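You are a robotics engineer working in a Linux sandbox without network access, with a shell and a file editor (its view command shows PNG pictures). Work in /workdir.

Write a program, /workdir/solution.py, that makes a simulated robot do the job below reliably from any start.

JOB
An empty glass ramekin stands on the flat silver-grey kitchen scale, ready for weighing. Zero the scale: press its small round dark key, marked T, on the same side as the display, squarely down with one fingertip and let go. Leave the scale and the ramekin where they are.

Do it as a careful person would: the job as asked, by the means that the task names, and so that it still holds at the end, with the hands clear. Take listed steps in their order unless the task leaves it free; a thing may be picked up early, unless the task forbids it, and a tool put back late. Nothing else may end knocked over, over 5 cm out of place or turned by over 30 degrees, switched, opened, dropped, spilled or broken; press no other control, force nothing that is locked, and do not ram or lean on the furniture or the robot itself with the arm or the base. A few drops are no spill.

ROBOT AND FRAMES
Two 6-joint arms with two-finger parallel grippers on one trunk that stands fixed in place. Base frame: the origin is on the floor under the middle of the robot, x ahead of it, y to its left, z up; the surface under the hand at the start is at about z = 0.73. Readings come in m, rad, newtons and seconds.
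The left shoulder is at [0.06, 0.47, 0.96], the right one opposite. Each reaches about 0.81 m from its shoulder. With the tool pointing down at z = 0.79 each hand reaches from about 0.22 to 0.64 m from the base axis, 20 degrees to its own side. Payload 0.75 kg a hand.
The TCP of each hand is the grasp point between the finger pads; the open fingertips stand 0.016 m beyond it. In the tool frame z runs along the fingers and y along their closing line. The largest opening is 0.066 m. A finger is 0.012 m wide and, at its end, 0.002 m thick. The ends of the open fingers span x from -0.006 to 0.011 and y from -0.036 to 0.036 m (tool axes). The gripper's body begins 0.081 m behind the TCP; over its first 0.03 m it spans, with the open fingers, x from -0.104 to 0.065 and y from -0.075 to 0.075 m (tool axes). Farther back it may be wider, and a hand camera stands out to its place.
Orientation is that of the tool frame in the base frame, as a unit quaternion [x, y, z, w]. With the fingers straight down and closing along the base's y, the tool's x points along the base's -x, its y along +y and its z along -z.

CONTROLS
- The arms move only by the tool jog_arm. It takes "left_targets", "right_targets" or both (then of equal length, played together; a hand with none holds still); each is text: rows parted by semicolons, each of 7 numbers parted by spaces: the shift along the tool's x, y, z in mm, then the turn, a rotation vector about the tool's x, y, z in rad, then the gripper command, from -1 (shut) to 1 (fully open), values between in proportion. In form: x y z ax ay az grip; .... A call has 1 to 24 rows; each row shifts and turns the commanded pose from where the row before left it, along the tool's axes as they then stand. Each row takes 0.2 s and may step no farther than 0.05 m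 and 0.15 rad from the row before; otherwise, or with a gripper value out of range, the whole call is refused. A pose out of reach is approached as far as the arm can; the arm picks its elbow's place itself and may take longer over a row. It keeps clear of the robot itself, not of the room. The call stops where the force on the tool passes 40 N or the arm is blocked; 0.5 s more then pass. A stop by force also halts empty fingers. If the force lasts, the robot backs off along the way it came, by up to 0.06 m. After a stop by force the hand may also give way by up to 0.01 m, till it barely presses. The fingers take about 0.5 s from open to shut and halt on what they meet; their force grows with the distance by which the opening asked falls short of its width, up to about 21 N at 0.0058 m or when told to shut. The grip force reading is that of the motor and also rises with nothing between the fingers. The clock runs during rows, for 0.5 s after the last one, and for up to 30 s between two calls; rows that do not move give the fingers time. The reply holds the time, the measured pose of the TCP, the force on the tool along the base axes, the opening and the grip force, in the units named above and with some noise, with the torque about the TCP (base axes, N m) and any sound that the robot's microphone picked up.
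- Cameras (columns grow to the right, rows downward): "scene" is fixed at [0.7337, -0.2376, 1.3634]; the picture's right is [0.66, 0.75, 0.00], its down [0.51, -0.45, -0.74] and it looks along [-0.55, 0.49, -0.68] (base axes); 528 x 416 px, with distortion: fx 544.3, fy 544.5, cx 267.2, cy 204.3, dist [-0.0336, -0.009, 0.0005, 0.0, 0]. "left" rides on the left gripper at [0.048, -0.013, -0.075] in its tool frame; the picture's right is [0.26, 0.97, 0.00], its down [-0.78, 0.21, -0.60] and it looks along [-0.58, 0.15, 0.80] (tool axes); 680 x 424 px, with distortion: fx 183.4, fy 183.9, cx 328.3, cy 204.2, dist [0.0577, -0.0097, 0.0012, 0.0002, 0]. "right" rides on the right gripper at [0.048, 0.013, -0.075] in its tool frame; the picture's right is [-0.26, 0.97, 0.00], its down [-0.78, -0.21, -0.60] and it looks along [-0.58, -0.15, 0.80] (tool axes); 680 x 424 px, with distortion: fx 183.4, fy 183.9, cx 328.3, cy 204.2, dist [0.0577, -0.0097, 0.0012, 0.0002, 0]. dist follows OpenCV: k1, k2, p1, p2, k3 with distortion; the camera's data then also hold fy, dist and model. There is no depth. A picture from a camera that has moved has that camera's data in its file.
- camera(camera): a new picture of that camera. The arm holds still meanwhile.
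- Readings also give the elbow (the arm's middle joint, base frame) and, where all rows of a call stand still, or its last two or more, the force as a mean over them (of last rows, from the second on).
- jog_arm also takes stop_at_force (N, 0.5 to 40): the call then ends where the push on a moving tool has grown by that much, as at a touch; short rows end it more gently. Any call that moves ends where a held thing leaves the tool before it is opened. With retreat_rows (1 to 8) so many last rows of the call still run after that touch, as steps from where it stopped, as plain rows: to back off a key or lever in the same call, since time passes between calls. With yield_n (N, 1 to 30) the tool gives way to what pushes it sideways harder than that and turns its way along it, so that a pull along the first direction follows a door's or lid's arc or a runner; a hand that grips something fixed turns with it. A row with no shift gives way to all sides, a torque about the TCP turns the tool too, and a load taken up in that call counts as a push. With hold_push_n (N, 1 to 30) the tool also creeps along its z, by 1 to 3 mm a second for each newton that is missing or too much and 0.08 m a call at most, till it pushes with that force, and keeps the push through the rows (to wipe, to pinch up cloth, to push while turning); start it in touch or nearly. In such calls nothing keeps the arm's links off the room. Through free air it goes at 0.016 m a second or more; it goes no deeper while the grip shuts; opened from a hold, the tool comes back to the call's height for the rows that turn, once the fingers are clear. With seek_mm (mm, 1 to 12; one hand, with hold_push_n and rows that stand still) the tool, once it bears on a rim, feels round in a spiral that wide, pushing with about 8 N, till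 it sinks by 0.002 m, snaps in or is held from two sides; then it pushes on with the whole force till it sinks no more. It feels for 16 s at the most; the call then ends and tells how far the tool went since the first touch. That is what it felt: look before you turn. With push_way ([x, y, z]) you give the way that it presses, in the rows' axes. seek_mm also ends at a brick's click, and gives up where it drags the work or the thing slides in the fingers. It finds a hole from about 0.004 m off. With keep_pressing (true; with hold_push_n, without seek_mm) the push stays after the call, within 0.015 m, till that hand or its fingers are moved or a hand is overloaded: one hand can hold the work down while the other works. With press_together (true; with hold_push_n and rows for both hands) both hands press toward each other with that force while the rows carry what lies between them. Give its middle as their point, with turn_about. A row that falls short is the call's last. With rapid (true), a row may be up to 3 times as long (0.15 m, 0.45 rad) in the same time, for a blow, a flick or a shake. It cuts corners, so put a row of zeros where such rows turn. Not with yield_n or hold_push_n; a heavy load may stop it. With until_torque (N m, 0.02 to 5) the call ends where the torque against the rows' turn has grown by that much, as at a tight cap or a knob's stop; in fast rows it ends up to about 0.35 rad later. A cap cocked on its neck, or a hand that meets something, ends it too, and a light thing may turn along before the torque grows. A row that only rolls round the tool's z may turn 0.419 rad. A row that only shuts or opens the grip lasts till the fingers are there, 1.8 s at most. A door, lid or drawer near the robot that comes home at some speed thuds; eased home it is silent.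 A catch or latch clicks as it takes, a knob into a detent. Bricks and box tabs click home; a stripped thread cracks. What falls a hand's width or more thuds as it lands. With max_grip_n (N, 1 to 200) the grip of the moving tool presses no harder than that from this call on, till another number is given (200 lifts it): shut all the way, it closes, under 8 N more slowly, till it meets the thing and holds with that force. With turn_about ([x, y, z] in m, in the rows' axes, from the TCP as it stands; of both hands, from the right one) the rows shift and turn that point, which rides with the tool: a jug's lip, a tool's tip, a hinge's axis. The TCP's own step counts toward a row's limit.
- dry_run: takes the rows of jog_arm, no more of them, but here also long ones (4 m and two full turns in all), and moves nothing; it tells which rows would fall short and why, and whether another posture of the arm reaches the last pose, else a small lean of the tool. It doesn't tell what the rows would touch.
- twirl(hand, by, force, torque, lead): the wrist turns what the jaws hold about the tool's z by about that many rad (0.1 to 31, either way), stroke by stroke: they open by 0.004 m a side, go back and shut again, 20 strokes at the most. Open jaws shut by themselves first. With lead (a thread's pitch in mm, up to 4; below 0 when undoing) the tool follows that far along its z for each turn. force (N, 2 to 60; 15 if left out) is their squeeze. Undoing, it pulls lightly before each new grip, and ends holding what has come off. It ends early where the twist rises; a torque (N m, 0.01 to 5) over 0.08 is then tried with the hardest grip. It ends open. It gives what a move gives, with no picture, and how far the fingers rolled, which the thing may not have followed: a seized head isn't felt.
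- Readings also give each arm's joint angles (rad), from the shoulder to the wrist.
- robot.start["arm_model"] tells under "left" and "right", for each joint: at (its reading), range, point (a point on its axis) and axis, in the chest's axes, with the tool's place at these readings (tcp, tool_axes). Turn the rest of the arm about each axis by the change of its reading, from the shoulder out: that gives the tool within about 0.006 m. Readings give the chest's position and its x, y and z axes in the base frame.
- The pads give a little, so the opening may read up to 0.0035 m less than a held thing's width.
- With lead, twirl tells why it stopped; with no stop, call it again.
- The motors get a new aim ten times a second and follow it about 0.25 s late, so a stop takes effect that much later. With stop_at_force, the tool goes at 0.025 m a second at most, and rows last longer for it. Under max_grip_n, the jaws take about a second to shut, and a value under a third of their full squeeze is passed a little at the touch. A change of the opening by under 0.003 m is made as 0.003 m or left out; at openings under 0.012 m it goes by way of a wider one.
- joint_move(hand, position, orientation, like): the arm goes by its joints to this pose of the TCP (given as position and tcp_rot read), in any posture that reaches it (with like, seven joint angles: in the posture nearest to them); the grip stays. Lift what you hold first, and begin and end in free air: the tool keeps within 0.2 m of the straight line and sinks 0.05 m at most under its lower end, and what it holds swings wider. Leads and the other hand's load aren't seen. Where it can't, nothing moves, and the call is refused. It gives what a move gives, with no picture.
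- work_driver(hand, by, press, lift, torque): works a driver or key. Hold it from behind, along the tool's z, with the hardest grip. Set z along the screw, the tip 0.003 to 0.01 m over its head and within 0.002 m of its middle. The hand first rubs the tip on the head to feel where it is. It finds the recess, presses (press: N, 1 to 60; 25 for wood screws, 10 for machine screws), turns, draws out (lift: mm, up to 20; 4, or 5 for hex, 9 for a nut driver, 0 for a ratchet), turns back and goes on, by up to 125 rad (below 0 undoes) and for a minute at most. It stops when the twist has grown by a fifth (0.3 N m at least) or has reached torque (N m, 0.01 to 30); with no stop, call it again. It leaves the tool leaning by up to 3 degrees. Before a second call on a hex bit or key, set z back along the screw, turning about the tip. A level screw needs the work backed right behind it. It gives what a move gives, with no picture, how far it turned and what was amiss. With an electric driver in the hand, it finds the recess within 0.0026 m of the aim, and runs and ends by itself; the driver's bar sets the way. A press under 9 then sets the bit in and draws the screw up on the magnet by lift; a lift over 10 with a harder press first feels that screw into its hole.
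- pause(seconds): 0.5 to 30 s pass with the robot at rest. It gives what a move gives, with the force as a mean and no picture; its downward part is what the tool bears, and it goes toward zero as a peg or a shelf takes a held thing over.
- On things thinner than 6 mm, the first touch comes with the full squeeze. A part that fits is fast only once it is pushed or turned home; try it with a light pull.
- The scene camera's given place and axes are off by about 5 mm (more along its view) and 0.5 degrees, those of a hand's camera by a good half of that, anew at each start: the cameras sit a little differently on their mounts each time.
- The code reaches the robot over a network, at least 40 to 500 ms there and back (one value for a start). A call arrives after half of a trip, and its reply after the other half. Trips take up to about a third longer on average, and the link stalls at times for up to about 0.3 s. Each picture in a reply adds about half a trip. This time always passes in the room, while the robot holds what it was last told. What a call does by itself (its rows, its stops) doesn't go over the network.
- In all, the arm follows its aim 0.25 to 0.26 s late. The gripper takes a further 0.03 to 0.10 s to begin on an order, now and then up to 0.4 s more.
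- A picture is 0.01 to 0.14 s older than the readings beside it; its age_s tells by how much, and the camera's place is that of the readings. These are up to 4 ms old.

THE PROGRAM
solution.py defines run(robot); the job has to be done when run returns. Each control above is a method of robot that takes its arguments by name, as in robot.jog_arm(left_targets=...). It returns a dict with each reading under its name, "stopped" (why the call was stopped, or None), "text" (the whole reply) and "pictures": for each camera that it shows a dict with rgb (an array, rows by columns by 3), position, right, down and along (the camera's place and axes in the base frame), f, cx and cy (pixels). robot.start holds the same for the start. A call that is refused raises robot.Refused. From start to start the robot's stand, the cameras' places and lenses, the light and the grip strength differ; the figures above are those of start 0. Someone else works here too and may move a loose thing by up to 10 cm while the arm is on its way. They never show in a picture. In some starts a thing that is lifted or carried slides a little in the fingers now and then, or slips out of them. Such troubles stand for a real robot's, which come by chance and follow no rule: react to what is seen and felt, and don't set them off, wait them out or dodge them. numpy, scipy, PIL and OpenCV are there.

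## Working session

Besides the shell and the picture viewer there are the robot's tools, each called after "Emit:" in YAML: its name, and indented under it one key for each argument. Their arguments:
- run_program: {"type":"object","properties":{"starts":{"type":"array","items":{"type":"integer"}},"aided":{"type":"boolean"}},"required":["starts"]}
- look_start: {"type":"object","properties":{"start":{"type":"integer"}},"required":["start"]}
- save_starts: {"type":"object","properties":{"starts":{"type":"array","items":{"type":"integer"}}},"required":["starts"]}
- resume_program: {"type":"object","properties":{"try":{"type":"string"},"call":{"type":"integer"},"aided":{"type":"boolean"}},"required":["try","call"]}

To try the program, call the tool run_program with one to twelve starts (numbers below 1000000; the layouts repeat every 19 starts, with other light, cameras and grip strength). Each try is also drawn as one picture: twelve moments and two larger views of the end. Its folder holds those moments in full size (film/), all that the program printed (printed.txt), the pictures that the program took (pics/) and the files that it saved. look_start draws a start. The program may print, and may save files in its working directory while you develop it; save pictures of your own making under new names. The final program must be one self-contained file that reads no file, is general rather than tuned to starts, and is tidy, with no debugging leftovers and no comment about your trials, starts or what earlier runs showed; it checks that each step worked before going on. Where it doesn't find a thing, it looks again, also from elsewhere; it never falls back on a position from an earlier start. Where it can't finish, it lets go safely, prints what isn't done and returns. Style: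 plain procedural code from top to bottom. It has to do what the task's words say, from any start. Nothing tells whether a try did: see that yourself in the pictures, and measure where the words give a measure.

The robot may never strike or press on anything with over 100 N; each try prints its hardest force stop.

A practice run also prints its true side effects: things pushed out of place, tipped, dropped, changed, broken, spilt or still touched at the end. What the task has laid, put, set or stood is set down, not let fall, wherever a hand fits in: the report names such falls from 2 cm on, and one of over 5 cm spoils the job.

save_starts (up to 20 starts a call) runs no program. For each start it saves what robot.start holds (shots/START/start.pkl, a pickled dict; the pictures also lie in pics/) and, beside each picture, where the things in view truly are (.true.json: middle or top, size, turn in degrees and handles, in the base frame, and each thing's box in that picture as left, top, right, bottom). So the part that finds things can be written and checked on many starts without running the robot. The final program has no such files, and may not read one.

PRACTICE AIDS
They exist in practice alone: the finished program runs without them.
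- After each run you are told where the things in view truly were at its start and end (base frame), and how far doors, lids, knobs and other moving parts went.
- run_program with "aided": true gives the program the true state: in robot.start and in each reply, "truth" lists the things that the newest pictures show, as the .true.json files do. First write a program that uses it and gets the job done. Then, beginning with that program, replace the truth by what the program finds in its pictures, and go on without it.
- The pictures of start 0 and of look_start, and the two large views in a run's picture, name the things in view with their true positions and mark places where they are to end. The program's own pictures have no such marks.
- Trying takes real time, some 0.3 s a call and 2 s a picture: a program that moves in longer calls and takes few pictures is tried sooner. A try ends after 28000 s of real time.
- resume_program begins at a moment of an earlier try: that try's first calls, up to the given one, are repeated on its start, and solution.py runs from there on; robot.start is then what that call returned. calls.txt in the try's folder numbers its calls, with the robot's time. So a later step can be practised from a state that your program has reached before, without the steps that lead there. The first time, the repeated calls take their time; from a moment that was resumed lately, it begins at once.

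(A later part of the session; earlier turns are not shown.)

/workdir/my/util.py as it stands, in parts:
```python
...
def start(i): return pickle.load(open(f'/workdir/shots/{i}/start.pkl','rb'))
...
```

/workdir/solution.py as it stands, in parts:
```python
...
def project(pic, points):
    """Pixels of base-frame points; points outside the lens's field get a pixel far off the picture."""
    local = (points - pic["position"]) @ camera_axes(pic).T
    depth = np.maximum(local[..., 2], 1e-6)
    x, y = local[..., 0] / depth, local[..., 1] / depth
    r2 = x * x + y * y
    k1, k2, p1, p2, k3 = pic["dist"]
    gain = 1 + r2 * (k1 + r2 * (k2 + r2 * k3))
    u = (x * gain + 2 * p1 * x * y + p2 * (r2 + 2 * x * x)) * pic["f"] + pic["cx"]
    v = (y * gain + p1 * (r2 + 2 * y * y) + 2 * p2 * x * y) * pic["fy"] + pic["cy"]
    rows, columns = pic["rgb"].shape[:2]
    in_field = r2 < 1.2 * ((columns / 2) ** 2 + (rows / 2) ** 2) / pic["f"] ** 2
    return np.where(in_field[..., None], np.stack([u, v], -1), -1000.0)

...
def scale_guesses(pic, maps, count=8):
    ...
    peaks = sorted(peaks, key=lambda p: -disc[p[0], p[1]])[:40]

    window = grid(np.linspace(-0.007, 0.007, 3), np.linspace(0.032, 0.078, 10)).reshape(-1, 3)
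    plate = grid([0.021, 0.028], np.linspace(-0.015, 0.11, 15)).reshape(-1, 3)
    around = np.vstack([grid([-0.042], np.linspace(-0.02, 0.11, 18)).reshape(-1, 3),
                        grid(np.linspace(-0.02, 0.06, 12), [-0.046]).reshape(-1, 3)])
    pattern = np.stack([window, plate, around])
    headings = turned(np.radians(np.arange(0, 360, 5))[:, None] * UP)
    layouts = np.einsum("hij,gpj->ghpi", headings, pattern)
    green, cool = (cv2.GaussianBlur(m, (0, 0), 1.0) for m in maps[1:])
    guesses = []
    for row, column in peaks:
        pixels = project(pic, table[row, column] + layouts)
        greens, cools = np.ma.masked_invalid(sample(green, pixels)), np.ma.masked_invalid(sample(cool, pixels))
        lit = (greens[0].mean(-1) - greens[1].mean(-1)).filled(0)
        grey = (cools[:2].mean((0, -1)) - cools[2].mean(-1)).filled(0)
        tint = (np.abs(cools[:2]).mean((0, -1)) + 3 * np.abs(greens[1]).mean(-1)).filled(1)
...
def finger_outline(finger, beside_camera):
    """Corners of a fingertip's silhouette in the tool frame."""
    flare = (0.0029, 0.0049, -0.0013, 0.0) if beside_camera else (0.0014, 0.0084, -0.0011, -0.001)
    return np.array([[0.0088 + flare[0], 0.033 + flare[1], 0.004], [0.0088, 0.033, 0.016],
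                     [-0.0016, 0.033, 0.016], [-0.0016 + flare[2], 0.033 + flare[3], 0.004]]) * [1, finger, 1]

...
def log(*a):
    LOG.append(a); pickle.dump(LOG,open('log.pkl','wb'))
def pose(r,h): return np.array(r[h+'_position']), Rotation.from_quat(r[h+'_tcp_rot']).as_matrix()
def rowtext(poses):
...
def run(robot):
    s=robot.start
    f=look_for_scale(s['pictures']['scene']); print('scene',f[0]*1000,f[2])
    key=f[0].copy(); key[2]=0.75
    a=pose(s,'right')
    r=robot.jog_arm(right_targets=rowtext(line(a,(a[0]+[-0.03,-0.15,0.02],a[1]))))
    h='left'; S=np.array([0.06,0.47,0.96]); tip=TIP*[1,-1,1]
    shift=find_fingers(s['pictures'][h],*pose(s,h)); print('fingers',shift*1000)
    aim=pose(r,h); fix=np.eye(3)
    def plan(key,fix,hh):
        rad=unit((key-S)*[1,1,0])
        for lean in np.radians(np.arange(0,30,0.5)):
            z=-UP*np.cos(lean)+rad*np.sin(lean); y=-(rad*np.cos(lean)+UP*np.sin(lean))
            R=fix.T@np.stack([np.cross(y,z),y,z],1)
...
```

View /workdir/my/a.png

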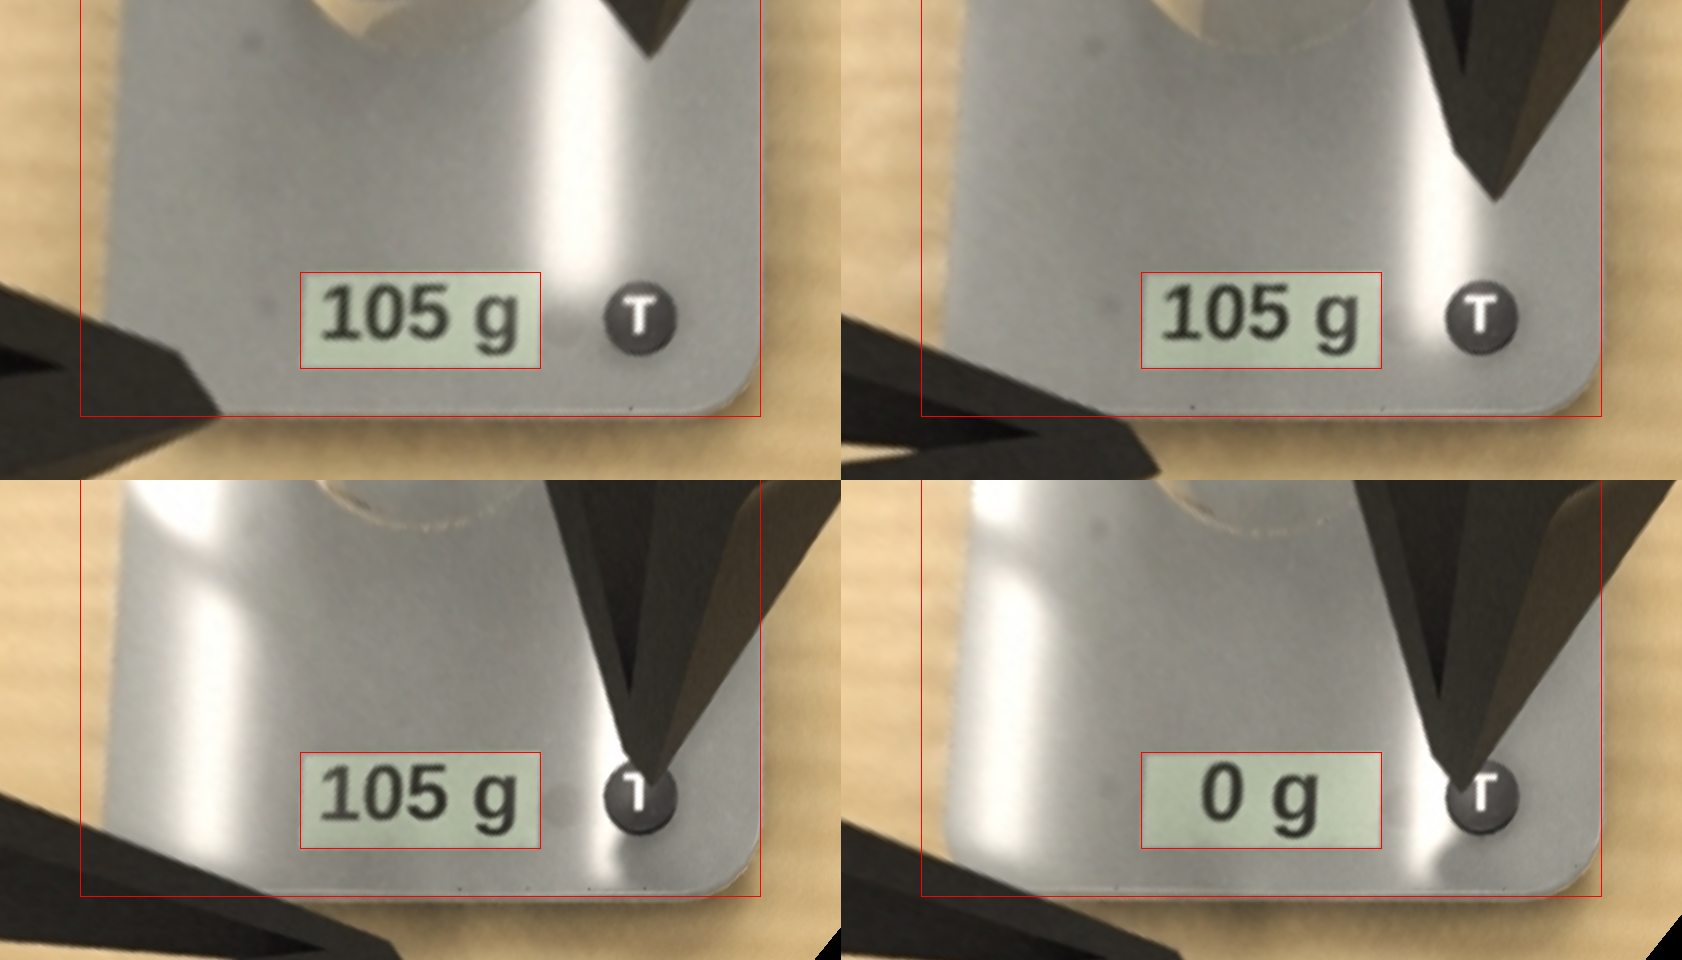

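```bash
cd /workdir; cat > my/prog.py <<'E'
"""Zero the kitchen scale: press its T key with one fingertip, then check that the display reads 0 g.

The gripper stays open: one finger presses the key while the other hangs free beside the scale.
The arm's readings are only roughly true, so the fingertip is steered by the hand camera, which
sees the fingertips and the key in the same picture.
"""
import cv2
import numpy as np
from scipy.optimize import least_squares
from scipy.spatial.transform import Rotation

UP = np.array([0.0, 0.0, 1.0])
SIDES = {"left": 1, "right": -1}

# The scale, in its own frame: origin on the middle of the key's top, x from the front edge
# to the back, y from the key to the display, z up. Rectangles are (x from, x to, y from, y to).
KEY_HEIGHT = 0.75
KEY_RADIUS = 0.009
KEY_RISE = 0.003
KEY_TRAVEL = 0.002
DISPLAY = (-0.012, 0.012, 0.025, 0.085)
PLATE = (-0.024, 0.196, -0.030, 0.140)

# The arm.
TIP = np.array([0.0036, 0.034, 0.016])  # end of the open finger on the tool's +y side
TOOL_LENGTH = 0.2                       # from the wrist to the TCP
WRIST_REACH = 0.588                     # from the shoulder, with the elbow still a little bent

# The press. A stance is the pressing finger (its side on the tool's y) and the bearing of the free
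# finger from the key; in each, the free finger is off the plate and the camera sees the display.
STANCES = [(-1, bearing) for bearing in range(130, 166, 5)] + [(1, bearing) for bearing in range(245, 266, 5)]
FREE_FINGER_DROP = 0.011                # how far the free fingertip may hang below the pressing one
HOVER = 0.09                            # fingertip over the key while travelling: clears the ramekin
LAST_LOOK = 0.012
AIM_TOLERANCE = 0.0025
OVERTRAVEL = 0.009                      # the soft arm turns this into a push of some newtons
GUARD_FORCE = 12.0


# ---------------------------------------------------------------- geometry and pictures

def unit(vectors):
    return vectors / np.linalg.norm(vectors, axis=-1, keepdims=True)


def turned(rotation_vector):
    return Rotation.from_rotvec(rotation_vector).as_matrix()


def turn_between(axes, other_axes):
    """The rotation vector, in the first axes, that leads to the other ones."""
    return Rotation.from_matrix(axes.T @ other_axes).as_rotvec()


def grid(xs, ys, z=0.0):
    x, y = np.meshgrid(xs, ys, indexing="ij")
    return np.stack([x, y, np.full(x.shape, z)], -1)


def project(pic, points):
    """Pixels of base-frame points; those outside the lens's field land far off the picture."""
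    local = (points - pic["position"]) @ np.array([pic["right"], pic["down"], pic["along"]]).T
    depth = np.maximum(local[..., 2], 1e-6)
    x, y = local[..., 0] / depth, local[..., 1] / depth
    r2 = x * x + y * y
    k1, k2, p1, p2, k3 = pic["dist"]
    gain = 1 + r2 * (k1 + r2 * (k2 + r2 * k3))
    u = (x * gain + 2 * p1 * x * y + p2 * (r2 + 2 * x * x)) * pic["f"] + pic["cx"]
    v = (y * gain + p1 * (r2 + 2 * y * y) + 2 * p2 * x * y) * pic["fy"] + pic["cy"]
    in_field = np.sqrt(r2) * pic["f"] < 0.55 * np.hypot(*pic["rgb"].shape[:2])
    return np.where(in_field[..., None], np.stack([u, v], -1), -1000.0)


def sample(image, pixels):
    """Values of a float image at an array of pixels; NaN outside it."""
    flat = pixels.astype(np.float32).reshape(-1, pixels.shape[-2], 2)
    return cv2.remap(image, flat, None, cv2.INTER_LINEAR, borderValue=np.nan).reshape(pixels.shape[:-1])


def channels(pic):
    """Darkness (shows key and fingers), greenness (the display) and coolness (the plate on the wood)."""
    rgb = cv2.GaussianBlur(pic["rgb"].astype(np.float32), (0, 0), 0.7)
    red, green, blue = np.moveaxis(np.log(rgb + 8), -1, 0)
    return 255 - rgb.mean(-1), green - 0.7 * red - 0.3 * blue, blue - red


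def log_brightness(darkness):
    return np.log(263 - darkness)


def edge_offsets(image, pixels, normals, reach):
    """Along each normal: how many pixels off the image falls most steeply, and by how much."""
    steps = np.arange(-reach - 1.0, reach + 1.01, 0.25)
    profiles = sample(image, pixels[:, None] + steps[:, None] * normals[:, None])
    falls, steps = profiles[:, :-8] - profiles[:, 8:], steps[4:-4]
    falls[np.isnan(falls).any(1)] = 0
    heights = falls.max(1)
    near_peak = np.abs(steps - steps[falls.argmax(1)][:, None]) <= 2
    weights = np.maximum(falls - 0.6 * heights[:, None], 0) * near_peak
    return (weights * steps).sum(1) / np.maximum(weights.sum(1), 1e-9), heights


# ---------------------------------------------------------------- finding the scale

def dark_discs(pic, darkness):
    """Places at the key's height where the picture shows a key-sized dark spot, with its contrast."""
    cell = 0.0015
    table = grid(np.arange(0.15, 0.85, cell), np.arange(-0.5, 0.5, cell), KEY_HEIGHT)
    top_view = np.nan_to_num(sample(log_brightness(darkness), project(pic, table)))
    inside = cv2.GaussianBlur(top_view, (0, 0), 0.004 / cell)
    smooth = cv2.GaussianBlur(top_view, (0, 0), 1.0)
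    angles = np.arange(12) * np.pi / 6
    ring = np.rint(1.55 * KEY_RADIUS / cell * np.column_stack([np.cos(angles), np.sin(angles)])).astype(int)
    contrast = np.sort([np.roll(smooth, step, (0, 1)) for step in ring], axis=0)[2] - inside
    peaks = (contrast == cv2.dilate(contrast, np.ones((11, 11)))) & (contrast > 0.1)
    return sorted(zip(contrast[peaks], table[peaks]), key=lambda disc: -disc[0])[:60]


def scale_guesses(pic, maps):
    """Rough poses of the scale: a dark disc near the corner of a grey plate, beside a green window."""
    window = grid([-0.007, 0.0, 0.007], np.linspace(0.032, 0.078, 10)).reshape(-1, 3)
    plate = grid([0.021, 0.028], np.linspace(-0.015, 0.11, 15)).reshape(-1, 3)
    table = np.vstack([grid([-0.042], np.linspace(-0.02, 0.11, 18))[0],
                       grid(np.linspace(-0.02, 0.06, 12), [-0.046])[:, 0]])
    headings = turned(np.radians(np.arange(0, 360, 5))[:, None] * UP)
    patterns = np.einsum("hij,gpj->ghpi", headings, np.stack([window, plate, table]))
    smooth = [cv2.GaussianBlur(image, (0, 0), 1.0) for image in maps[1:]]
    guesses = []
    for contrast, place in dark_discs(pic, maps[0]):
        pixels = project(pic, place + patterns)
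        green, cool = (np.ma.masked_invalid(sample(image, pixels)) for image in smooth)
        lit = (green[0].mean(-1) - green[1].mean(-1)).filled(0)
        cooler = (cool[:2].mean((0, 2)) - cool[2].mean(-1)).filled(0)
        tint = (np.abs(cool[:2]).mean((0, 2)) + 3 * np.abs(green[1]).mean(-1)).filled(1)
        scores = (min(contrast / 0.3, 1) + np.clip(lit / 0.06, -1, 1.5) + np.clip(cooler / 0.25, -1, 2)
                  - np.maximum(tint - 0.2, 0) / 0.15)
        guesses.append((scores.max(), place, headings[scores.argmax()]))
    guesses.sort(key=lambda guess: -guess[0])
    return [(place, axes) for _, place, axes in guesses[:5]]


def straight_edges(edges):
    """Points and outward normals along edges given as (start, end, normal, count) on the plate."""
    points = np.vstack([np.linspace((*a, -KEY_RISE), (*b, -KEY_RISE), count) for a, b, _, count in edges])
    return points, np.vstack([np.tile((*normal, 0.0), (count, 1)) for _, _, normal, count in edges])


def scale_outlines(eye):
    """Points and outward normals of the key, the display and the plate as seen from eye (scale frame)."""
    angles = np.arange(36) * np.pi / 18
    outward = np.column_stack([np.cos(angles), np.sin(angles), np.zeros(36)])
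    rim = KEY_RADIUS * outward
    rim[((eye - rim) * outward).sum(1) > 0, 2] = -KEY_RISE
    x0, x1, y0, y1 = DISPLAY
    inset = 0.003
    display = straight_edges([((x0, y0 + inset), (x0, y1 - inset), (-1, 0), 16),
                              ((x1, y0 + inset), (x1, y1 - inset), (1, 0), 16),
                              ((x0 + inset, y0), (x1 - inset, y0), (0, -1), 8),
                              ((x0 + inset, y1), (x1 - inset, y1), (0, 1), 8)])
    x0, _, y0, y1 = PLATE
    inset = 0.025
    plate = straight_edges([((x0, y0 + inset), (x0, y1 - inset), (-1, 0), 20),
                            ((x0 + inset, y0), (0.07, y0), (0, -1), 12),
                            ((x0 + inset, y1), (0.07, y1), (0, 1), 12)])
    return (rim, outward), display, plate


def match_outline(pic, image, points, outward, reach):
    """Picture edges within reach (m) of an outline (base frame): their pixels, normals and heights."""
    pixels = project(pic, points)
    along = project(pic, points + 0.001 * np.cross(UP, outward)) - pixels
    normals = unit(along[:, ::-1] * [1, -1] + 1e-9)
    pixels_per_mm = ((project(pic, points + 0.001 * outward) - pixels) * normals).sum(1)
    normals *= np.sign(pixels_per_mm)[:, None]
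    span = np.clip(np.ceil(1000 * reach * np.median(np.abs(pixels_per_mm))), 2, 14)
    offsets, heights = edge_offsets(image, pixels, normals, span)
    return pixels + offsets[:, None] * normals, normals, heights


def fit_scale(pic, maps, place, axes):
    """Refine a pose of the scale on the picture's edges; also tell what share of each outline fits."""
    least_heights, trust = np.array([10.0, 0.012, 0.05]), np.array([1.0, 1.0, 0.5])
    for reach in (0.008, 0.005, 0.003, 0.002, 0.002):
        outlines = scale_outlines(axes.T @ (pic["position"] - place))
        matches = [match_outline(pic, image, place + points @ axes.T, outward @ axes.T, reach)
                   for image, (points, outward) in zip(maps, outlines)]
        targets, normals, heights = (np.concatenate(column) for column in zip(*matches))
        points = np.vstack([points for points, _ in outlines])
        parts = np.repeat([0, 1, 2], [len(points) for points, _ in outlines])
        seen = heights > least_heights[parts]

        def misses(change):
            new_place, new_axes = place + change[:3], turned(change[3:]) @ axes
            edges = ((project(pic, new_place + points @ new_axes.T) - targets) * normals).sum(1) * seen
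            return np.concatenate([edges, new_axes[:2, 2] / 0.05, [(new_place[2] - KEY_HEIGHT) / 0.01]])

        for _ in range(5):
            miss = misses(np.zeros(6))
            slope = np.column_stack([(misses(1e-5 * step) - miss) / 1e-5 for step in np.eye(6)])
            weights = np.append(trust[parts] / (1 + (miss[:-3] / (400 * reach)) ** 2), np.ones(3))
            change = -np.linalg.solve(slope.T @ (weights[:, None] * slope) + np.eye(6), slope.T @ (weights * miss))
            place, axes = place + change[:3], turned(change[3:]) @ axes
    fits = seen & (np.abs(misses(np.zeros(6))[:-3]) < 1.2)
    return place, axes, np.array([fits[parts == part].mean() for part in range(3)])


def find_scale(pic, expected=None):
    """The scale's pose (key's place, axes) as this picture gives it, or None."""
    maps = channels(pic)
    fits = [fit_scale(pic, maps, *expected)] if expected else []
    if not fits or fits[0][2].sum() < 2.2:
        fits += [fit_scale(pic, maps, *guess) for guess in scale_guesses(pic, maps)]
    fits = [fit for fit in fits if fit[2][0] > 0.5 and fit[2][1] > 0.25 and fit[2].sum() > 1.8]
    return max(fits, key=lambda fit: fit[2].sum())[:2] if fits else None


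def shows_zero(pic, scale):
    """Whether the display reads "0 g"."""
    place, axes = scale
    cell, spare = 0.0005, 3
    x0, x1, y0, y1 = DISPLAY
    window = grid(np.arange(x1, x0, -cell), np.arange(y1, y0, -cell), -KEY_RISE)
    grey = sample(pic["rgb"].astype(np.float32).mean(-1), project(pic, place + window @ axes.T))
    if np.isnan(grey).any():
        return False
    ink = 1 - grey / np.maximum(cv2.morphologyEx(grey, cv2.MORPH_CLOSE, np.ones((15, 15))), 1)
    text = np.zeros_like(ink)
    cv2.ellipse(text, (40, 21), (8, 12), 0, 0, 360, 1, 4)
    cv2.ellipse(text, (76, 23), (8, 9), 0, 0, 360, 1, 4)
    cv2.polylines(text, [np.array([(85, 13), (85, 35), (82, 40), (74, 41), (69, 37)])], False, 1, 4)
    text = cv2.GaussianBlur(text, (0, 0), 1.5)[spare:-spare, spare:-spare]
    return cv2.matchTemplate(ink, text, cv2.TM_CCOEFF_NORMED).max() > 0.7


# ---------------------------------------------------------------- finding the fingertips

def finger_outline(finger, beside_camera):
    """Corners of a fingertip's silhouette in the tool frame."""
    if beside_camera:
        first, last = (0.0117, 0.0379, 0.004), (-0.0029, 0.033, 0.004)
    else:
        first, last = (0.0102, 0.0414, 0.004), (-0.0027, 0.032, 0.004)
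    return np.array([first, (0.0088, 0.033, 0.016), (-0.0016, 0.033, 0.016), last]) * [1, finger, 1]


def find_fingers(pic, position, axes):
    """How far the fingers appear from their nominal place (tool frame) to this hand's camera, or None."""
    darkness = channels(pic)[0]
    brightness = log_brightness(darkness)
    camera_side = np.sign((pic["position"] - position) @ axes[:, 1])
    shifts = grid(np.arange(-30, 31), np.arange(-30, 31))[..., :2].reshape(-1, 1, 2)
    matches = []
    for finger in (-1, 1):
        corners = finger_outline(finger, finger == camera_side)
        points = np.vstack([np.linspace(a, b, 14)[2:-2] for a, b in zip(corners, corners[1:])])
        sides = np.diff(project(pic, position + corners @ axes.T), axis=0)
        outward = np.repeat(-finger * unit(sides[:, ::-1] * [1, -1]), 10, axis=0)
        pixels = project(pic, position + points @ axes.T) + shifts
        contrast = sample(brightness, pixels + 2 * outward) - sample(brightness, pixels - 2 * outward)
        scores = np.clip(contrast, -0.3, 0.8).mean(1)
        if not scores.max() > 0.55:
            return None
        pixels = pixels[scores.argmax()]
        offsets, _ = edge_offsets(darkness, pixels, outward, 3)
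        matches.append((points, pixels + offsets[:, None] * outward, outward))
    points, targets, normals = (np.vstack(column) for column in zip(*matches))

    def misses(shift):
        return ((project(pic, position + (points + shift) @ axes.T) - targets) * normals).sum(1)

    fit = least_squares(misses, np.zeros(3), loss="soft_l1", f_scale=0.5, x_scale=0.001)
    return fit.x if np.median(np.abs(fit.fun)) < 0.7 else None


# ---------------------------------------------------------------- moving an arm

def read_pose(reading, hand):
    return np.array(reading[hand + "_position"]), Rotation.from_quat(reading[hand + "_tcp_rot"]).as_matrix()


def describe_arm(start, hand):
    """What the program keeps track of for one arm. "aim" is the commanded pose, "pose" the read one."""
    shoulder = start["chest position"] + np.array(start["arm_model"][hand]["point"][1]) @ start["chest axes"]
    pose = read_pose(start, hand)
    return {"hand": hand, "shoulder": shoulder, "aim": pose, "pose": pose, "finger": -1,
            "finger_shifts": [], "levelling": np.eye(3)}


def tip_of(arm):
    return TIP * [1, arm["finger"], 1]


def follow(robot, arm, poses, **options):
    """Command the hand through poses, fingers open. Returns whether it went all the way."""
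    rows = []
    for (position, axes), (next_position, next_axes) in zip([arm["aim"]] + poses, poses):
        row = [*(1000 * axes.T @ (next_position - position)), *turn_between(axes, next_axes), 1]
        rows.append(" ".join(f"{value:.6f}" for value in row))
    reply = robot.jog_arm(**{arm["hand"] + "_targets": "; ".join(rows)}, **options)
    arm["pose"] = read_pose(reply, arm["hand"])
    arm["aim"] = arm["pose"] if reply["stopped"] else poses[-1]
    return not reply["stopped"]


def travel(robot, arm, goal):
    """Go straight to a pose. Returns whether the hand got there."""
    position, axes = arm["aim"]
    shift, turn = goal[0] - position, turn_between(axes, goal[1])
    count = int(np.clip(np.ceil(max(np.linalg.norm(shift) / 0.03, np.linalg.norm(turn) / 0.12)), 2, 23))
    poses = [(position + share * shift, axes @ turned(share * turn)) for share in np.arange(1, count + 1) / count]
    return follow(robot, arm, poses + poses[-1:]) and np.linalg.norm(arm["pose"][0] - goal[0]) < 0.05


def swing(arm, pose, shift, count, rigid=False):
    """Poses that carry the fingertip through shift by waist, shoulder and wrist alone.

    Sparing the elbow keeps small steps true: near full stretch, its friction would turn a small step
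    sideways into a large one up or down. With rigid, the wrist stays as it is, too.
    """
    shoulder, poses = arm["shoulder"], []
    position, axes = pose
    for _ in range(count):
        wrist, tip = position - TOOL_LENGTH * axes[:, 2], position + axes @ tip_of(arm)
        hinge = unit(np.cross(UP, wrist - shoulder))
        effects = np.column_stack([np.cross(UP, tip - shoulder), np.cross(hinge, wrist - shoulder),
                                   np.cross(hinge, tip - wrist)])
        waist, dip, pitch = np.linalg.solve(effects, shift / count)
        wrist = shoulder + turned(waist * UP) @ turned(dip * hinge) @ (wrist - shoulder)
        axes = turned(waist * UP) @ turned((dip if rigid else pitch) * hinge) @ axes
        position = wrist + TOOL_LENGTH * axes[:, 2]
        poses.append((position, axes))
    return poses


def rise(robot, arm):
    """Lift the fingertip to the hover height; the wrist holds still until it is off what it may touch."""
    height = (arm["aim"][0] + arm["aim"][1] @ tip_of(arm))[2] - KEY_HEIGHT
    if height < HOVER - 0.02:
        poses = swing(arm, arm["aim"], 0.04 * UP, 2, rigid=True)
        follow(robot, arm, poses + swing(arm, poses[-1], max(HOVER - height - 0.025, 0.01) * UP, 3))


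def upright_pose(position):
    return np.array(position), np.diag([-1.0, 1.0, -1.0])


def park(robot, arm):
    """Take the hand up and to its own side, clear of the scale and of the other arm."""
    goal = upright_pose(arm["shoulder"] + [0.28, -0.13 * SIDES[arm["hand"]], 0.02])
    if np.linalg.norm(arm["aim"][0] - goal[0]) < 0.01:
        return True
    rise(robot, arm)
    return travel(robot, arm, goal)


# ---------------------------------------------------------------- looking

def picture(robot, camera):
    return robot.camera(camera=camera)["pictures"][camera]


def note_fingers(arm, pic):
    shift = find_fingers(pic, *arm["pose"])
    if shift is not None:
        arm["finger_shifts"].append(shift)


def locate_scale(robot, arms):
    """A rough pose of the scale from any camera; the hands move aside, then look around, if need be."""
    for camera in ("scene", *SIDES):
        scale = find_scale(picture(robot, camera))
        if scale:
            return scale
    if not all([park(robot, arm) for arm in arms.values()]):
        return None
    scale = find_scale(picture(robot, "scene"))
    if scale:
        return scale
    for hand, arm in arms.items():
        for x, y in ((0.48, 0.2), (0.40, 0.04), (0.54, 0.34), (0.30, 0.12)):
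            if not travel(robot, arm, upright_pose([x, y * SIDES[hand], 0.9])):
                break
            scale = find_scale(picture(robot, hand))
            if scale:
                return scale
        park(robot, arm)
    return None


def sight_key(robot, arm, expected):
    """Measure the way from the fingertip to the key in one picture of the hand camera.

    Returns that way and the scale's pose as the picture gives it, or None. The scale stands level,
    so its apparent tilt is the error of the hand's reading; arm["levelling"] undoes that.
    """
    pic = picture(robot, arm["hand"])
    position, axes = arm["pose"]
    if len(arm["finger_shifts"]) < 3:
        note_fingers(arm, pic)
    scale = find_scale(pic, expected)
    if scale is None or not arm["finger_shifts"]:
        return None
    arm["levelling"] = turned(np.cross(scale[1][:, 2], UP))
    tip = position + axes @ (tip_of(arm) + np.median(arm["finger_shifts"], axis=0))
    return arm["levelling"] @ (scale[0] - tip), scale


# ---------------------------------------------------------------- the job

def best_stance(arm, key, scale_axes):
    """The most upright way for this arm to touch the key: (cost in degrees, finger, pose), or None."""
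    outward = unit((key - arm["shoulder"]) * [1, 1, 0])
    heading = np.arctan2(scale_axes[1, 0], scale_axes[0, 0])
    leans = np.arange(0, 40, 0.5)
    leanings = turned(np.radians(leans)[:, None] * np.cross(outward, UP))
    options = []
    for finger, bearing in STANCES:
        closing = -finger * turned((heading + np.radians(bearing)) * UP)[:, 0]
        true_axes = leanings @ np.column_stack([np.cross(UP, closing), closing, -UP])
        axes = arm["levelling"].T @ true_axes
        positions = key - axes @ (TIP * [1, finger, 1])
        stretch = np.linalg.norm(positions - TOOL_LENGTH * axes[:, :, 2] - arm["shoulder"], axis=1)
        drop = 2 * finger * TIP[1] * true_axes[:, 2, 1]
        for i in np.flatnonzero((stretch < WRIST_REACH) & (drop < FREE_FINGER_DROP))[:1]:
            awkward = 0.03 * abs(bearing - (140 if finger < 0 else 250)) + (finger == SIDES[arm["hand"]])
            options.append((leans[i] + awkward, finger, (positions[i], axes[i])))
    return min(options, key=lambda option: option[0], default=None)


def hover_over_key(robot, arms, hand, key, scale_axes):
    """Bring a fingertip over the key, with the given hand unless the other one stands much more upright.

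    Returns the hand, or None if the key is out of reach or the way is blocked.
    """
    stances = {name: best_stance(arm, key, scale_axes) for name, arm in arms.items()}
    costs = {name: stance[0] + 5 * (name != hand) for name, stance in stances.items() if stance}
    if not costs:
        return None
    hand = min(costs, key=costs.get)
    if not all(park(robot, arm) for name, arm in arms.items() if name != hand):
        return None
    arm = arms[hand]
    rise(robot, arm)
    _, arm["finger"], touching = stances[hand]
    return hand if travel(robot, arm, swing(arm, touching, HOVER * UP, 6)[-1]) else None


def line_up(robot, arms, hand, scale):
    """Steer a fingertip to just over the key. Returns its arm and the way that is left, or None."""
    key, scale_axes = np.append(scale[0][:2], KEY_HEIGHT), scale[1]
    hand = hover_over_key(robot, arms, hand, key, scale_axes)
    levelled = set()
    for _ in range(16):
        if hand is None:
            return None
        arm = arms[hand]
        sight = sight_key(robot, arm, scale)
        if sight is None:
            return None
        way, scale = sight
        aside, gap = np.linalg.norm(way[:2]), -way[2]
        if hand not in levelled or aside > 0.015:
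            levelled.add(hand)
            key = arm["pose"][0] + arm["pose"][1] @ tip_of(arm) + way
            hand = hover_over_key(robot, arms, hand, key, scale[1])
        elif aside < AIM_TOLERANCE and gap < LAST_LOOK + 0.004:
            return arm, way
        else:
            next_gap = max(0.45 * gap, min(gap, LAST_LOOK))
            follow(robot, arm, swing(arm, arm["aim"], way + next_gap * UP, 4), stop_at_force=GUARD_FORCE)
    return None


def press_key(robot, arm, way):
    """Push straight down on the key and let go."""
    stroke = way - (KEY_TRAVEL + OVERTRAVEL) * UP
    follow(robot, arm, swing(arm, arm["aim"], stroke, 6), stop_at_force=GUARD_FORCE)
    rise(robot, arm)


def display_is_zero(robot, arm):
    """Give the scale time to settle and read it, from several places in case of glare."""
    for lift in (0.0, 0.04, 0.04):
        if lift:
            follow(robot, arm, swing(arm, arm["aim"], lift * UP, 3))
        arm["pose"] = read_pose(robot.pause(seconds=2.0), arm["hand"])
        for camera in (arm["hand"], "scene"):
            pic = picture(robot, camera)
            scale = find_scale(pic)
            if scale and shows_zero(pic, scale):
                return True
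    return False


def zero_scale(robot, arms):
    """Returns None once the scale reads zero, else what went wrong."""
    hand, presses, problem = "left", 0, None
    for _ in range(6):
        scale = locate_scale(robot, arms)
        if scale is None:
            problem = "the scale was not found"
            continue
        lined_up = line_up(robot, arms, hand, scale)
        if lined_up is None:
            problem = "no fingertip could be brought over the T key"
            for arm in arms.values():
                park(robot, arm)
            continue
        arm, way = lined_up
        hand, presses = arm["hand"], presses + 1
        press_key(robot, arm, way)
        if display_is_zero(robot, arm):
            return None
        problem = "the T key was pressed, but the display was not seen to read 0 g"
        if presses == 3:
            break
    return problem


def run(robot):
    arms = {hand: describe_arm(robot.start, hand) for hand in SIDES}
    for hand, arm in arms.items():
        note_fingers(arm, robot.start["pictures"][hand])
    try:
        problem = zero_scale(robot, arms)
        for arm in arms.values():
            park(robot, arm)
    except robot.Refused as refusal:
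        problem = f"a move was refused ({refusal})"
    print(f"Not done: {problem}." if problem else "Done: the scale reads 0 g.")
E
cat > my/dev.py <<'E'


# ---- development wrapper
import pickle
np.set_printoptions(precision=1,suppress=True,linewidth=200)
_run=run; _sight=sight_key; _zero=shows_zero; _hover=hover_over_key; _press=press_key
LOG=[]
class Spy:
    def __init__(s,r): s.r=r; s.start=r.start; s.Refused=r.Refused; s.last=r.start
    def __getattr__(s,n):
        def f(**k):
            o=getattr(s.r,n)(**k)
            if 'time_s' in o: s.last=o
            LOG.append((n,k,o,s.last if 'time_s' not in o else None))
            if n=='jog_arm':
                h='left' if 'left_targets' in k else 'right'
                if o['stopped'] or 'stop_at_force' in k and VERBOSE: print(f"   jog {h} t={o['time_s']} F={o[h+'_force']} z={o[h+'_position'][2]} {o['stopped']}")
            return o
        return f
VERBOSE=False
def sight_key(robot,arm,expected):
    s=_sight(robot,arm,expected)
    if s is None: print(' LOST'); return s
    K=arm['pose'][0]+arm['pose'][1]@tip_of(arm)+s[0]
    T=arm['levelling']@arm['pose'][1]
    print(f" {robot.last['time_s']} {arm['hand'][0]} way{s[0]*1000} K{K*1000} rot{np.degrees(Rotation.from_matrix(s[1][1]).as_rotvec())} lean {np.degrees(np.arccos(-T[2,2])):.1f} drop {68*arm['finger']*T[2,1]:.1f}")
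    return s
def shows_zero(pic,scale):
    z=_zero(pic,scale); print(' zero?',z,pic['f']); return z
def press_key(robot,arm,way):
    n=len(LOG); before=robot.last; h=arm['hand']; _press(robot,arm,way); o=LOG[n][2]
    print(f" press moved {(np.array(o[h+'_position'])-before[h+'_position'])*1000} Fz {before[h+'_force'][2]}->{o[h+'_force'][2]}")
def run(robot):
    try: _run(Spy(robot))
    finally: pickle.dump((robot.start,LOG),open('log.pkl','wb'))
E
cat my/prog.py my/dev.py > solution.py; python3 -c "import solution"
```

```text
(no output)
```

Emit:
run_program:
  starts: [0,1,2]

```text
start 0: the program ran to its end; ended at 26 s after 21 calls; force stops 0; side effects: none; picture: runs/005_start0/film.png
truly, at the start (base frame, m): kitchen scale tare button middle [0.394, 0.045, 0.749], slid to -0.0 (shut 0.0, open 0.002); glass ramekin middle [0.498, 0.1, 0.767], turned -90.0 degrees; kitchen scale middle [0.48, 0.1, 0.738], turned -90.0 degrees; sponge middle [0.63, -0.24, 0.746]; buttercream tub lid middle [0.65, 0.475, 0.772], turned -150.0 degrees; side plate middle [0.72, 0.24, 0.739], turned -90.0 degrees; buttercream tub middle [0.65, 0.475, 0.751], turned -150.0 degrees; surface cleaner bottle middle [0.78, -0.24, 0.842], turned 180.0 degrees; index card middle [0.63, -0.4, 0.73], turned -86.0 degrees; surface cleaner bottle trigger middle [0.811, -0.24, 0.91], turned to -0.0 degrees (shut 0.0, open 20.0); sugar pearl pot middle [0.788, 0.392, 0.749], turned -90.0 degrees; rubber stamp middle [0.75, -0.34, 0.768], turned -90.0 degrees
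truly, at the end (base frame, m): kitchen scale tare button middle [0.394, 0.045, 0.749], slid to -0.0 (shut 0.0, open 0.002); glass ramekin middle [0.498, 0.1, 0.767], turned -90.0 degrees; kitchen scale middle [0.48, 0.1, 0.738], turned -90.0 degrees; sponge middle [0.63, -0.24, 0.746]; index card middle [0.63, -0.4, 0.73], turned -86.0 degrees; buttercream tub lid middle [0.65, 0.475, 0.772], turned -150.0 degrees; buttercream tub middle [0.65, 0.475, 0.751], turned -150.0 degrees
truly, parts that move: kitchen scale tare button slides from 0 (shut) to 2 (open) mm: -0 at the start, -0 to 1.7 on the way, -0 at the end; surface cleaner bottle trigger turns from 0 (shut) to 20 (open) degrees: -0 at the start, -0 to -0 on the way, -0 at the end
 5.3 l way[ -6.8  -9.1 -91. ] K[391.7  37.7 752.3] rot[-2.   1.1 -2.9] lean 2.9 drop 2.1
 6.7 l way[ -0.4  -0.5 -88.6] K[392.   38.1 753.2] rot[-2.1  0.9 -2.9] lean 1.8 drop 2.1
   jog left t=9.1 F=[3.9, -3.8, -2.4] z=0.8251 stopped in row 4 (left hand): the force on the tool changed by as much as was asked; the commanded pose now lies on the row's line, as far along as the tool got
 9.1 l way[ -0.7  -2.4 -57.1] K[391.2  38.  752.8] rot[-1.9  0.9 -2.8] lean 0.6 drop 0.6
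   jog left t=10.6 F=[-5.2, 8.0, -2.4] z=0.8239 stopped in row 3 (left hand): the force on the tool changed by as much as was asked; the commanded pose now lies on the row's line, as far along as the tool got
 10.6 l way[  0.7  -3.9 -55.6] K[391.   37.7 752.7] rot[-1.8  1.  -2.8] lean 0.3 drop 0.1
 12.5 l way[ -2.6   0.2 -34.3] K[390.6  38.  752.7] rot[-1.8  1.  -2.7] lean 0.6 drop 0.6
 14.0 l way[ -1.    2.5 -16.7] K[390.5  38.  752.5] rot[-1.9  0.9 -2.7] lean 0.3 drop 0.2
   jog left t=15.7 F=[-8.4, 12.3, 0.9] z=0.7818 stopped in row 4 (left hand): the force on the tool changed by as much as was asked; the commanded pose now lies on the row's line, as far along as the tool got
 15.7 l way[  0.6   0.7 -13.4] K[390.5  38.  752.4] rot[-1.9  0.8 -2.7] lean 0.9 drop -1.0
   jog left t=18.1 F=[-6.3, 6.8, 0.9] z=0.7668 stopped in row 6 (left hand): the force on the tool changed by as much as was asked; the commanded pose now lies on the row's line, as far along as the tool got
 press moved [  1.   -3.3 -15. ] Fz 0.9->0.9
 zero? True 183.4
Done: the scale reads 0 g.

start 1: the program ran to its end; ended at 176 s after 214 calls; force stops 0; side effects: none; picture: runs/005_start1/film.png
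truly, at the start (base frame, m): kitchen scale tare button middle [0.494, -0.005, 0.749], slid to -0.0 (shut 0.0, open 0.002); glass ramekin middle [0.598, 0.05, 0.767], turned -90.0 degrees; kitchen scale middle [0.58, 0.05, 0.738], turned -90.0 degrees; buttercream tub lid middle [0.75, 0.425, 0.772], turned -150.0 degrees
truly, at the end (base frame, m): kitchen scale tare button middle [0.494, -0.005, 0.749], slid to -0.0 (shut 0.0, open 0.002); glass ramekin middle [0.598, 0.05, 0.767], turned -90.0 degrees; kitchen scale middle [0.58, 0.05, 0.738], turned -90.0 degrees
truly, parts that move: kitchen scale tare button slides from 0 (shut) to 2 (open) mm: -0 at the start, -0 to -0 on the way, -0 at the end; dial turns from 0 (shut) to 355 (open) degrees: 0 at the start, 0 to 0 on the way, 0 at the end
 as far along as the tool got
 161.0 l way[  2.6  -2.  -71.7] K[495.5  -4.4 753.1] rot[-2.6  1.7  5.3] lean 3.8 drop 4.4
   jog left t=162.1 F=[10.3, -11.7, 3.0] z=0.8448 stopped in row 1 (left hand): the force on the tool changed by as much as was asked; the commanded pose now lies on the row's line, as far along as the tool got
 162.1 l way[  0.6  -1.6 -79. ] K[495.   -5.1 752.7] rot[-2.5  1.4  5.2] lean 4.2 drop 4.7
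   jog left t=163.8 F=[17.3, -17.1, -0.6] z=0.8297 stopped in row 3 (left hand): the force on the tool changed by as much as was asked; the commanded pose now lies on the row's line, as far along as the tool got
 163.8 l way[  2.   -1.3 -64.1] K[494.9  -4.3 752.1] rot[-2.5  1.8  5.4] lean 3.7 drop 4.2
   jog left t=164.9 F=[8.1, -7.9, 1.7] z=0.8307 stopped in row 2 (left hand): the force on the tool changed by as much as was asked; the commanded pose now lies on the row's line, as far along as the tool got
 164.9 l way[  2.8  -1.9 -64.3] K[495.5  -4.9 752.9] rot[-2.6  1.7  5.3] lean 3.6 drop 4.0
   jog left t=166.1 F=[1.7, -2.6, 0.3] z=0.8316 stopped in row 2 (left hand): the force on the tool changed by as much as was asked; the commanded pose now lies on the row's line, as far along as the tool got
 166.1 l way[  1.9  -1.5 -65.3] K[495.5  -5.  752.9] rot[-2.5  1.7  5.3] lean 3.9 drop 4.3
   jog left t=167.3 F=[-17.5, 17.1, -2.6] z=0.8322 stopped in row 2 (left hand): the force on the tool changed by as much as was asked; the commanded pose now lies on the row's line, as far along as the tool got
 167.3 l way[  1.8  -1.5 -65.7] K[495.1  -5.  752.9] rot[-2.4  1.6  5.3] lean 3.5 drop 3.9
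   jog left t=168.4 F=[-18.0, 19.6, -1.8] z=0.8354 stopped in row 2 (left hand): the force on the tool changed by as much as was asked; the commanded pose now lies on the row's line, as far along as the tool got
 168.4 l way[  1.7  -1.3 -69. ] K[495.6  -5.2 752.9] rot[-2.5  1.9  5.3] lean 3.8 drop 4.3
   jog left t=170.3 F=[13.0, -13.8, 0.6] z=0.8219 stopped in row 3 (left hand): the force on the tool changed by as much as was asked; the commanded pose now lies on the row's line, as far along as the tool got
 170.3 l way[  0.9  -0.1 -55.5] K[495.7  -5.1 752.7] rot[-2.5  2.2  5.3] lean 3.6 drop 4.2
   jog left t=171.4 F=[-21.4, 23.7, 0.0] z=0.831 stopped in row 2 (left hand): the force on the tool changed by as much as was asked; the commanded pose now lies on the row's line, as far along as the tool got
Not done: no fingertip could be brought over the T key.

start 2: the program ran to its end; ended at 198 s after 216 calls; force stops 0; side effects: none; picture: runs/005_start2/film.png
truly, at the start (base frame, m): kitchen scale tare button middle [0.444, -0.005, 0.749], slid to -0.0 (shut 0.0, open 0.002); glass ramekin middle [0.548, 0.05, 0.767], turned -90.0 degrees; kitchen scale middle [0.53, 0.05, 0.738], turned -90.0 degrees; sponge middle [0.68, -0.29, 0.746]
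truly, at the end (base frame, m): kitchen scale tare button middle [0.444, -0.005, 0.749], slid to -0.0 (shut 0.0, open 0.002); sponge middle [0.68, -0.29, 0.746]; glass ramekin middle [0.548, 0.05, 0.767], turned -90.0 degrees; kitchen scale middle [0.53, 0.05, 0.738], turned -90.0 degrees; buttercream tub lid middle [0.7, 0.425, 0.772], turned -150.0 degrees; index card middle [0.68, -0.45, 0.73], turned -86.0 degrees; buttercream tub middle [0.7, 0.425, 0.751], turned -150.0 degrees
truly, parts that move: kitchen scale tare button slides from 0 (shut) to 2 (open) mm: -0 at the start, -0 to -0 on the way, -0 at the end; dial turns from 0 (shut) to 355 (open) degrees: 0 at the start, 0 to 0 on the way, 0 at the end
r along as the tool got
 183.8 l way[ -0.8  -0.2 -83.6] K[445.2  -2.9 751.3] rot[ 0.1  1.6 -0.6] lean 1.2 drop 1.4
   jog left t=184.9 F=[-8.3, 9.7, -0.9] z=0.8531 stopped in row 1 (left hand): the force on the tool changed by as much as was asked; the commanded pose now lies on the row's line, as far along as the tool got
 184.9 l way[ -0.8   0.2 -85.4] K[445.5  -2.9 751.7] rot[ 0.   1.8 -0.6] lean 1.2 drop 1.5
   jog left t=186.2 F=[-11.0, 14.0, -2.0] z=0.8534 stopped in row 1 (left hand): the force on the tool changed by as much as was asked; the commanded pose now lies on the row's line, as far along as the tool got
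 186.2 l way[ -0.6  -0.6 -86. ] K[445.1  -2.9 751.2] rot[-0.   1.6 -0.6] lean 0.9 drop 1.0
   jog left t=187.5 F=[-10.9, 14.1, -3.1] z=0.8542 stopped in row 2 (left hand): the force on the tool changed by as much as was asked; the commanded pose now lies on the row's line, as far along as the tool got
 187.5 l way[ -0.1  -0.8 -86.5] K[445.4  -2.9 751.4] rot[ 0.   1.7 -0.6] lean 0.7 drop 0.8
   jog left t=190.0 F=[-9.6, 12.4, -5.6] z=0.8264 stopped in row 4 (left hand): the force on the tool changed by as much as was asked; the commanded pose now lies on the row's line, as far along as the tool got
 190.0 l way[  0.   -2.  -57.7] K[444.6  -3.6 751.3] rot[ 0.4  1.6 -0.6] lean 1.0 drop -1.2
   jog left t=191.3 F=[3.0, -3.9, 2.8] z=0.8315 stopped in row 2 (left hand): the force on the tool changed by as much as was asked; the commanded pose now lies on the row's line, as far along as the tool got
 191.3 l way[  0.2  -0.4 -62.9] K[444.9  -3.4 751.3] rot[ 0.3  1.7 -0.6] lean 0.9 drop -1.0
   jog left t=192.5 F=[-17.2, 20.5, -2.3] z=0.8328 stopped in row 2 (left hand): the force on the tool changed by as much as was asked; the commanded pose now lies on the row's line, as far along as the tool got
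 192.5 l way[  0.   -0.3 -63.7] K[445.1  -3.4 751.8] rot[ 0.2  1.9 -0.6] lean 0.9 drop -1.0
   jog left t=193.8 F=[5.3, -6.8, -0.6] z=0.8314 stopped in row 2 (left hand): the force on the tool changed by as much as was asked; the commanded pose now lies on the row's line, as far along as the tool got
 193.8 l way[ -0.5  -0.7 -62.7] K[445.2  -3.6 751.4] rot[ 0.3  2.  -0.6] lean 0.7 drop -0.7
   jog left t=195.0 F=[-20.1, 25.2, -0.2] z=0.8387 stopped in row 1 (left hand): the force on the tool changed by as much as was asked; the commanded pose now lies on the row's line, as far along as the tool got
Not done: no fingertip could be brought over the T key.
```

```bash
cd /workdir; python3 - <<'E'
s=open('my/prog.py').read()
def rep(a,b):
    global s
    assert s.count(a)==1,(a,s.count(a)); s=s.replace(a,b)
rep("""WRIST_REACH = 0.588                     # from the shoulder, with the elbow still a little bent
""","""EASY_REACH, FULL_REACH = 0.565, 0.592   # shoulder to wrist; towards the second, joint friction tells more
""")
rep("GUARD_FORCE = 12.0\n","BLOCKED_FORCE = 14.0                    # upward force that friction alone doesn't explain\n")
rep("def follow(robot, arm, poses, **options):","def follow(robot, arm, poses):")
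rep("""join(rows)}, **options)
    arm["pose"] = read_pose(reply, arm["hand"])
""","""join(rows)})
    arm["pose"], arm["push"] = read_pose(reply, arm["hand"]), reply[arm["hand"] + "_force"][2]
""")
rep('''"aim": pose, "pose": pose, "finger": -1,
            "finger_shifts"''','''"aim": pose, "pose": pose, "push": 0.0,
            "finger": -1, "finger_shifts"''')
rep("""        for i in np.flatnonzero((stretch < WRIST_REACH) & (drop < FREE_FINGER_DROP))[:1]:
            awkward = 0.03 * abs(bearing - (140 if finger < 0 else 250)) + (finger == SIDES[arm["hand"]])
            options.append((leans[i] + awkward, finger, (positions[i], axes[i])))
""","""        costs = (leans + (np.maximum(stretch - EASY_REACH, 0) / 0.0095) ** 2
                 + 0.03 * abs(bearing - (140 if finger < 0 else 250)) + (finger == SIDES[arm["hand"]]))
        for i in np.flatnonzero((stretch < FULL_REACH) & (drop < FREE_FINGER_DROP)):
            options.append((costs[i], finger, (positions[i], axes[i])))
""")
rep("""            follow(robot, arm, swing(arm, arm["aim"], way + next_gap * UP, 4), stop_at_force=GUARD_FORCE)
""","""            follow(robot, arm, swing(arm, arm["aim"], way + next_gap * UP, 4))
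            if arm["push"] > BLOCKED_FORCE:
                return None
""")
rep("stroke, 6), stop_at_force=GUARD_FORCE)","stroke, 6))")
open('my/prog.py','w').write(s)
E
cat my/prog.py my/dev.py > solution.py; python3 -c "import solution"
```

```text
(no output)
```

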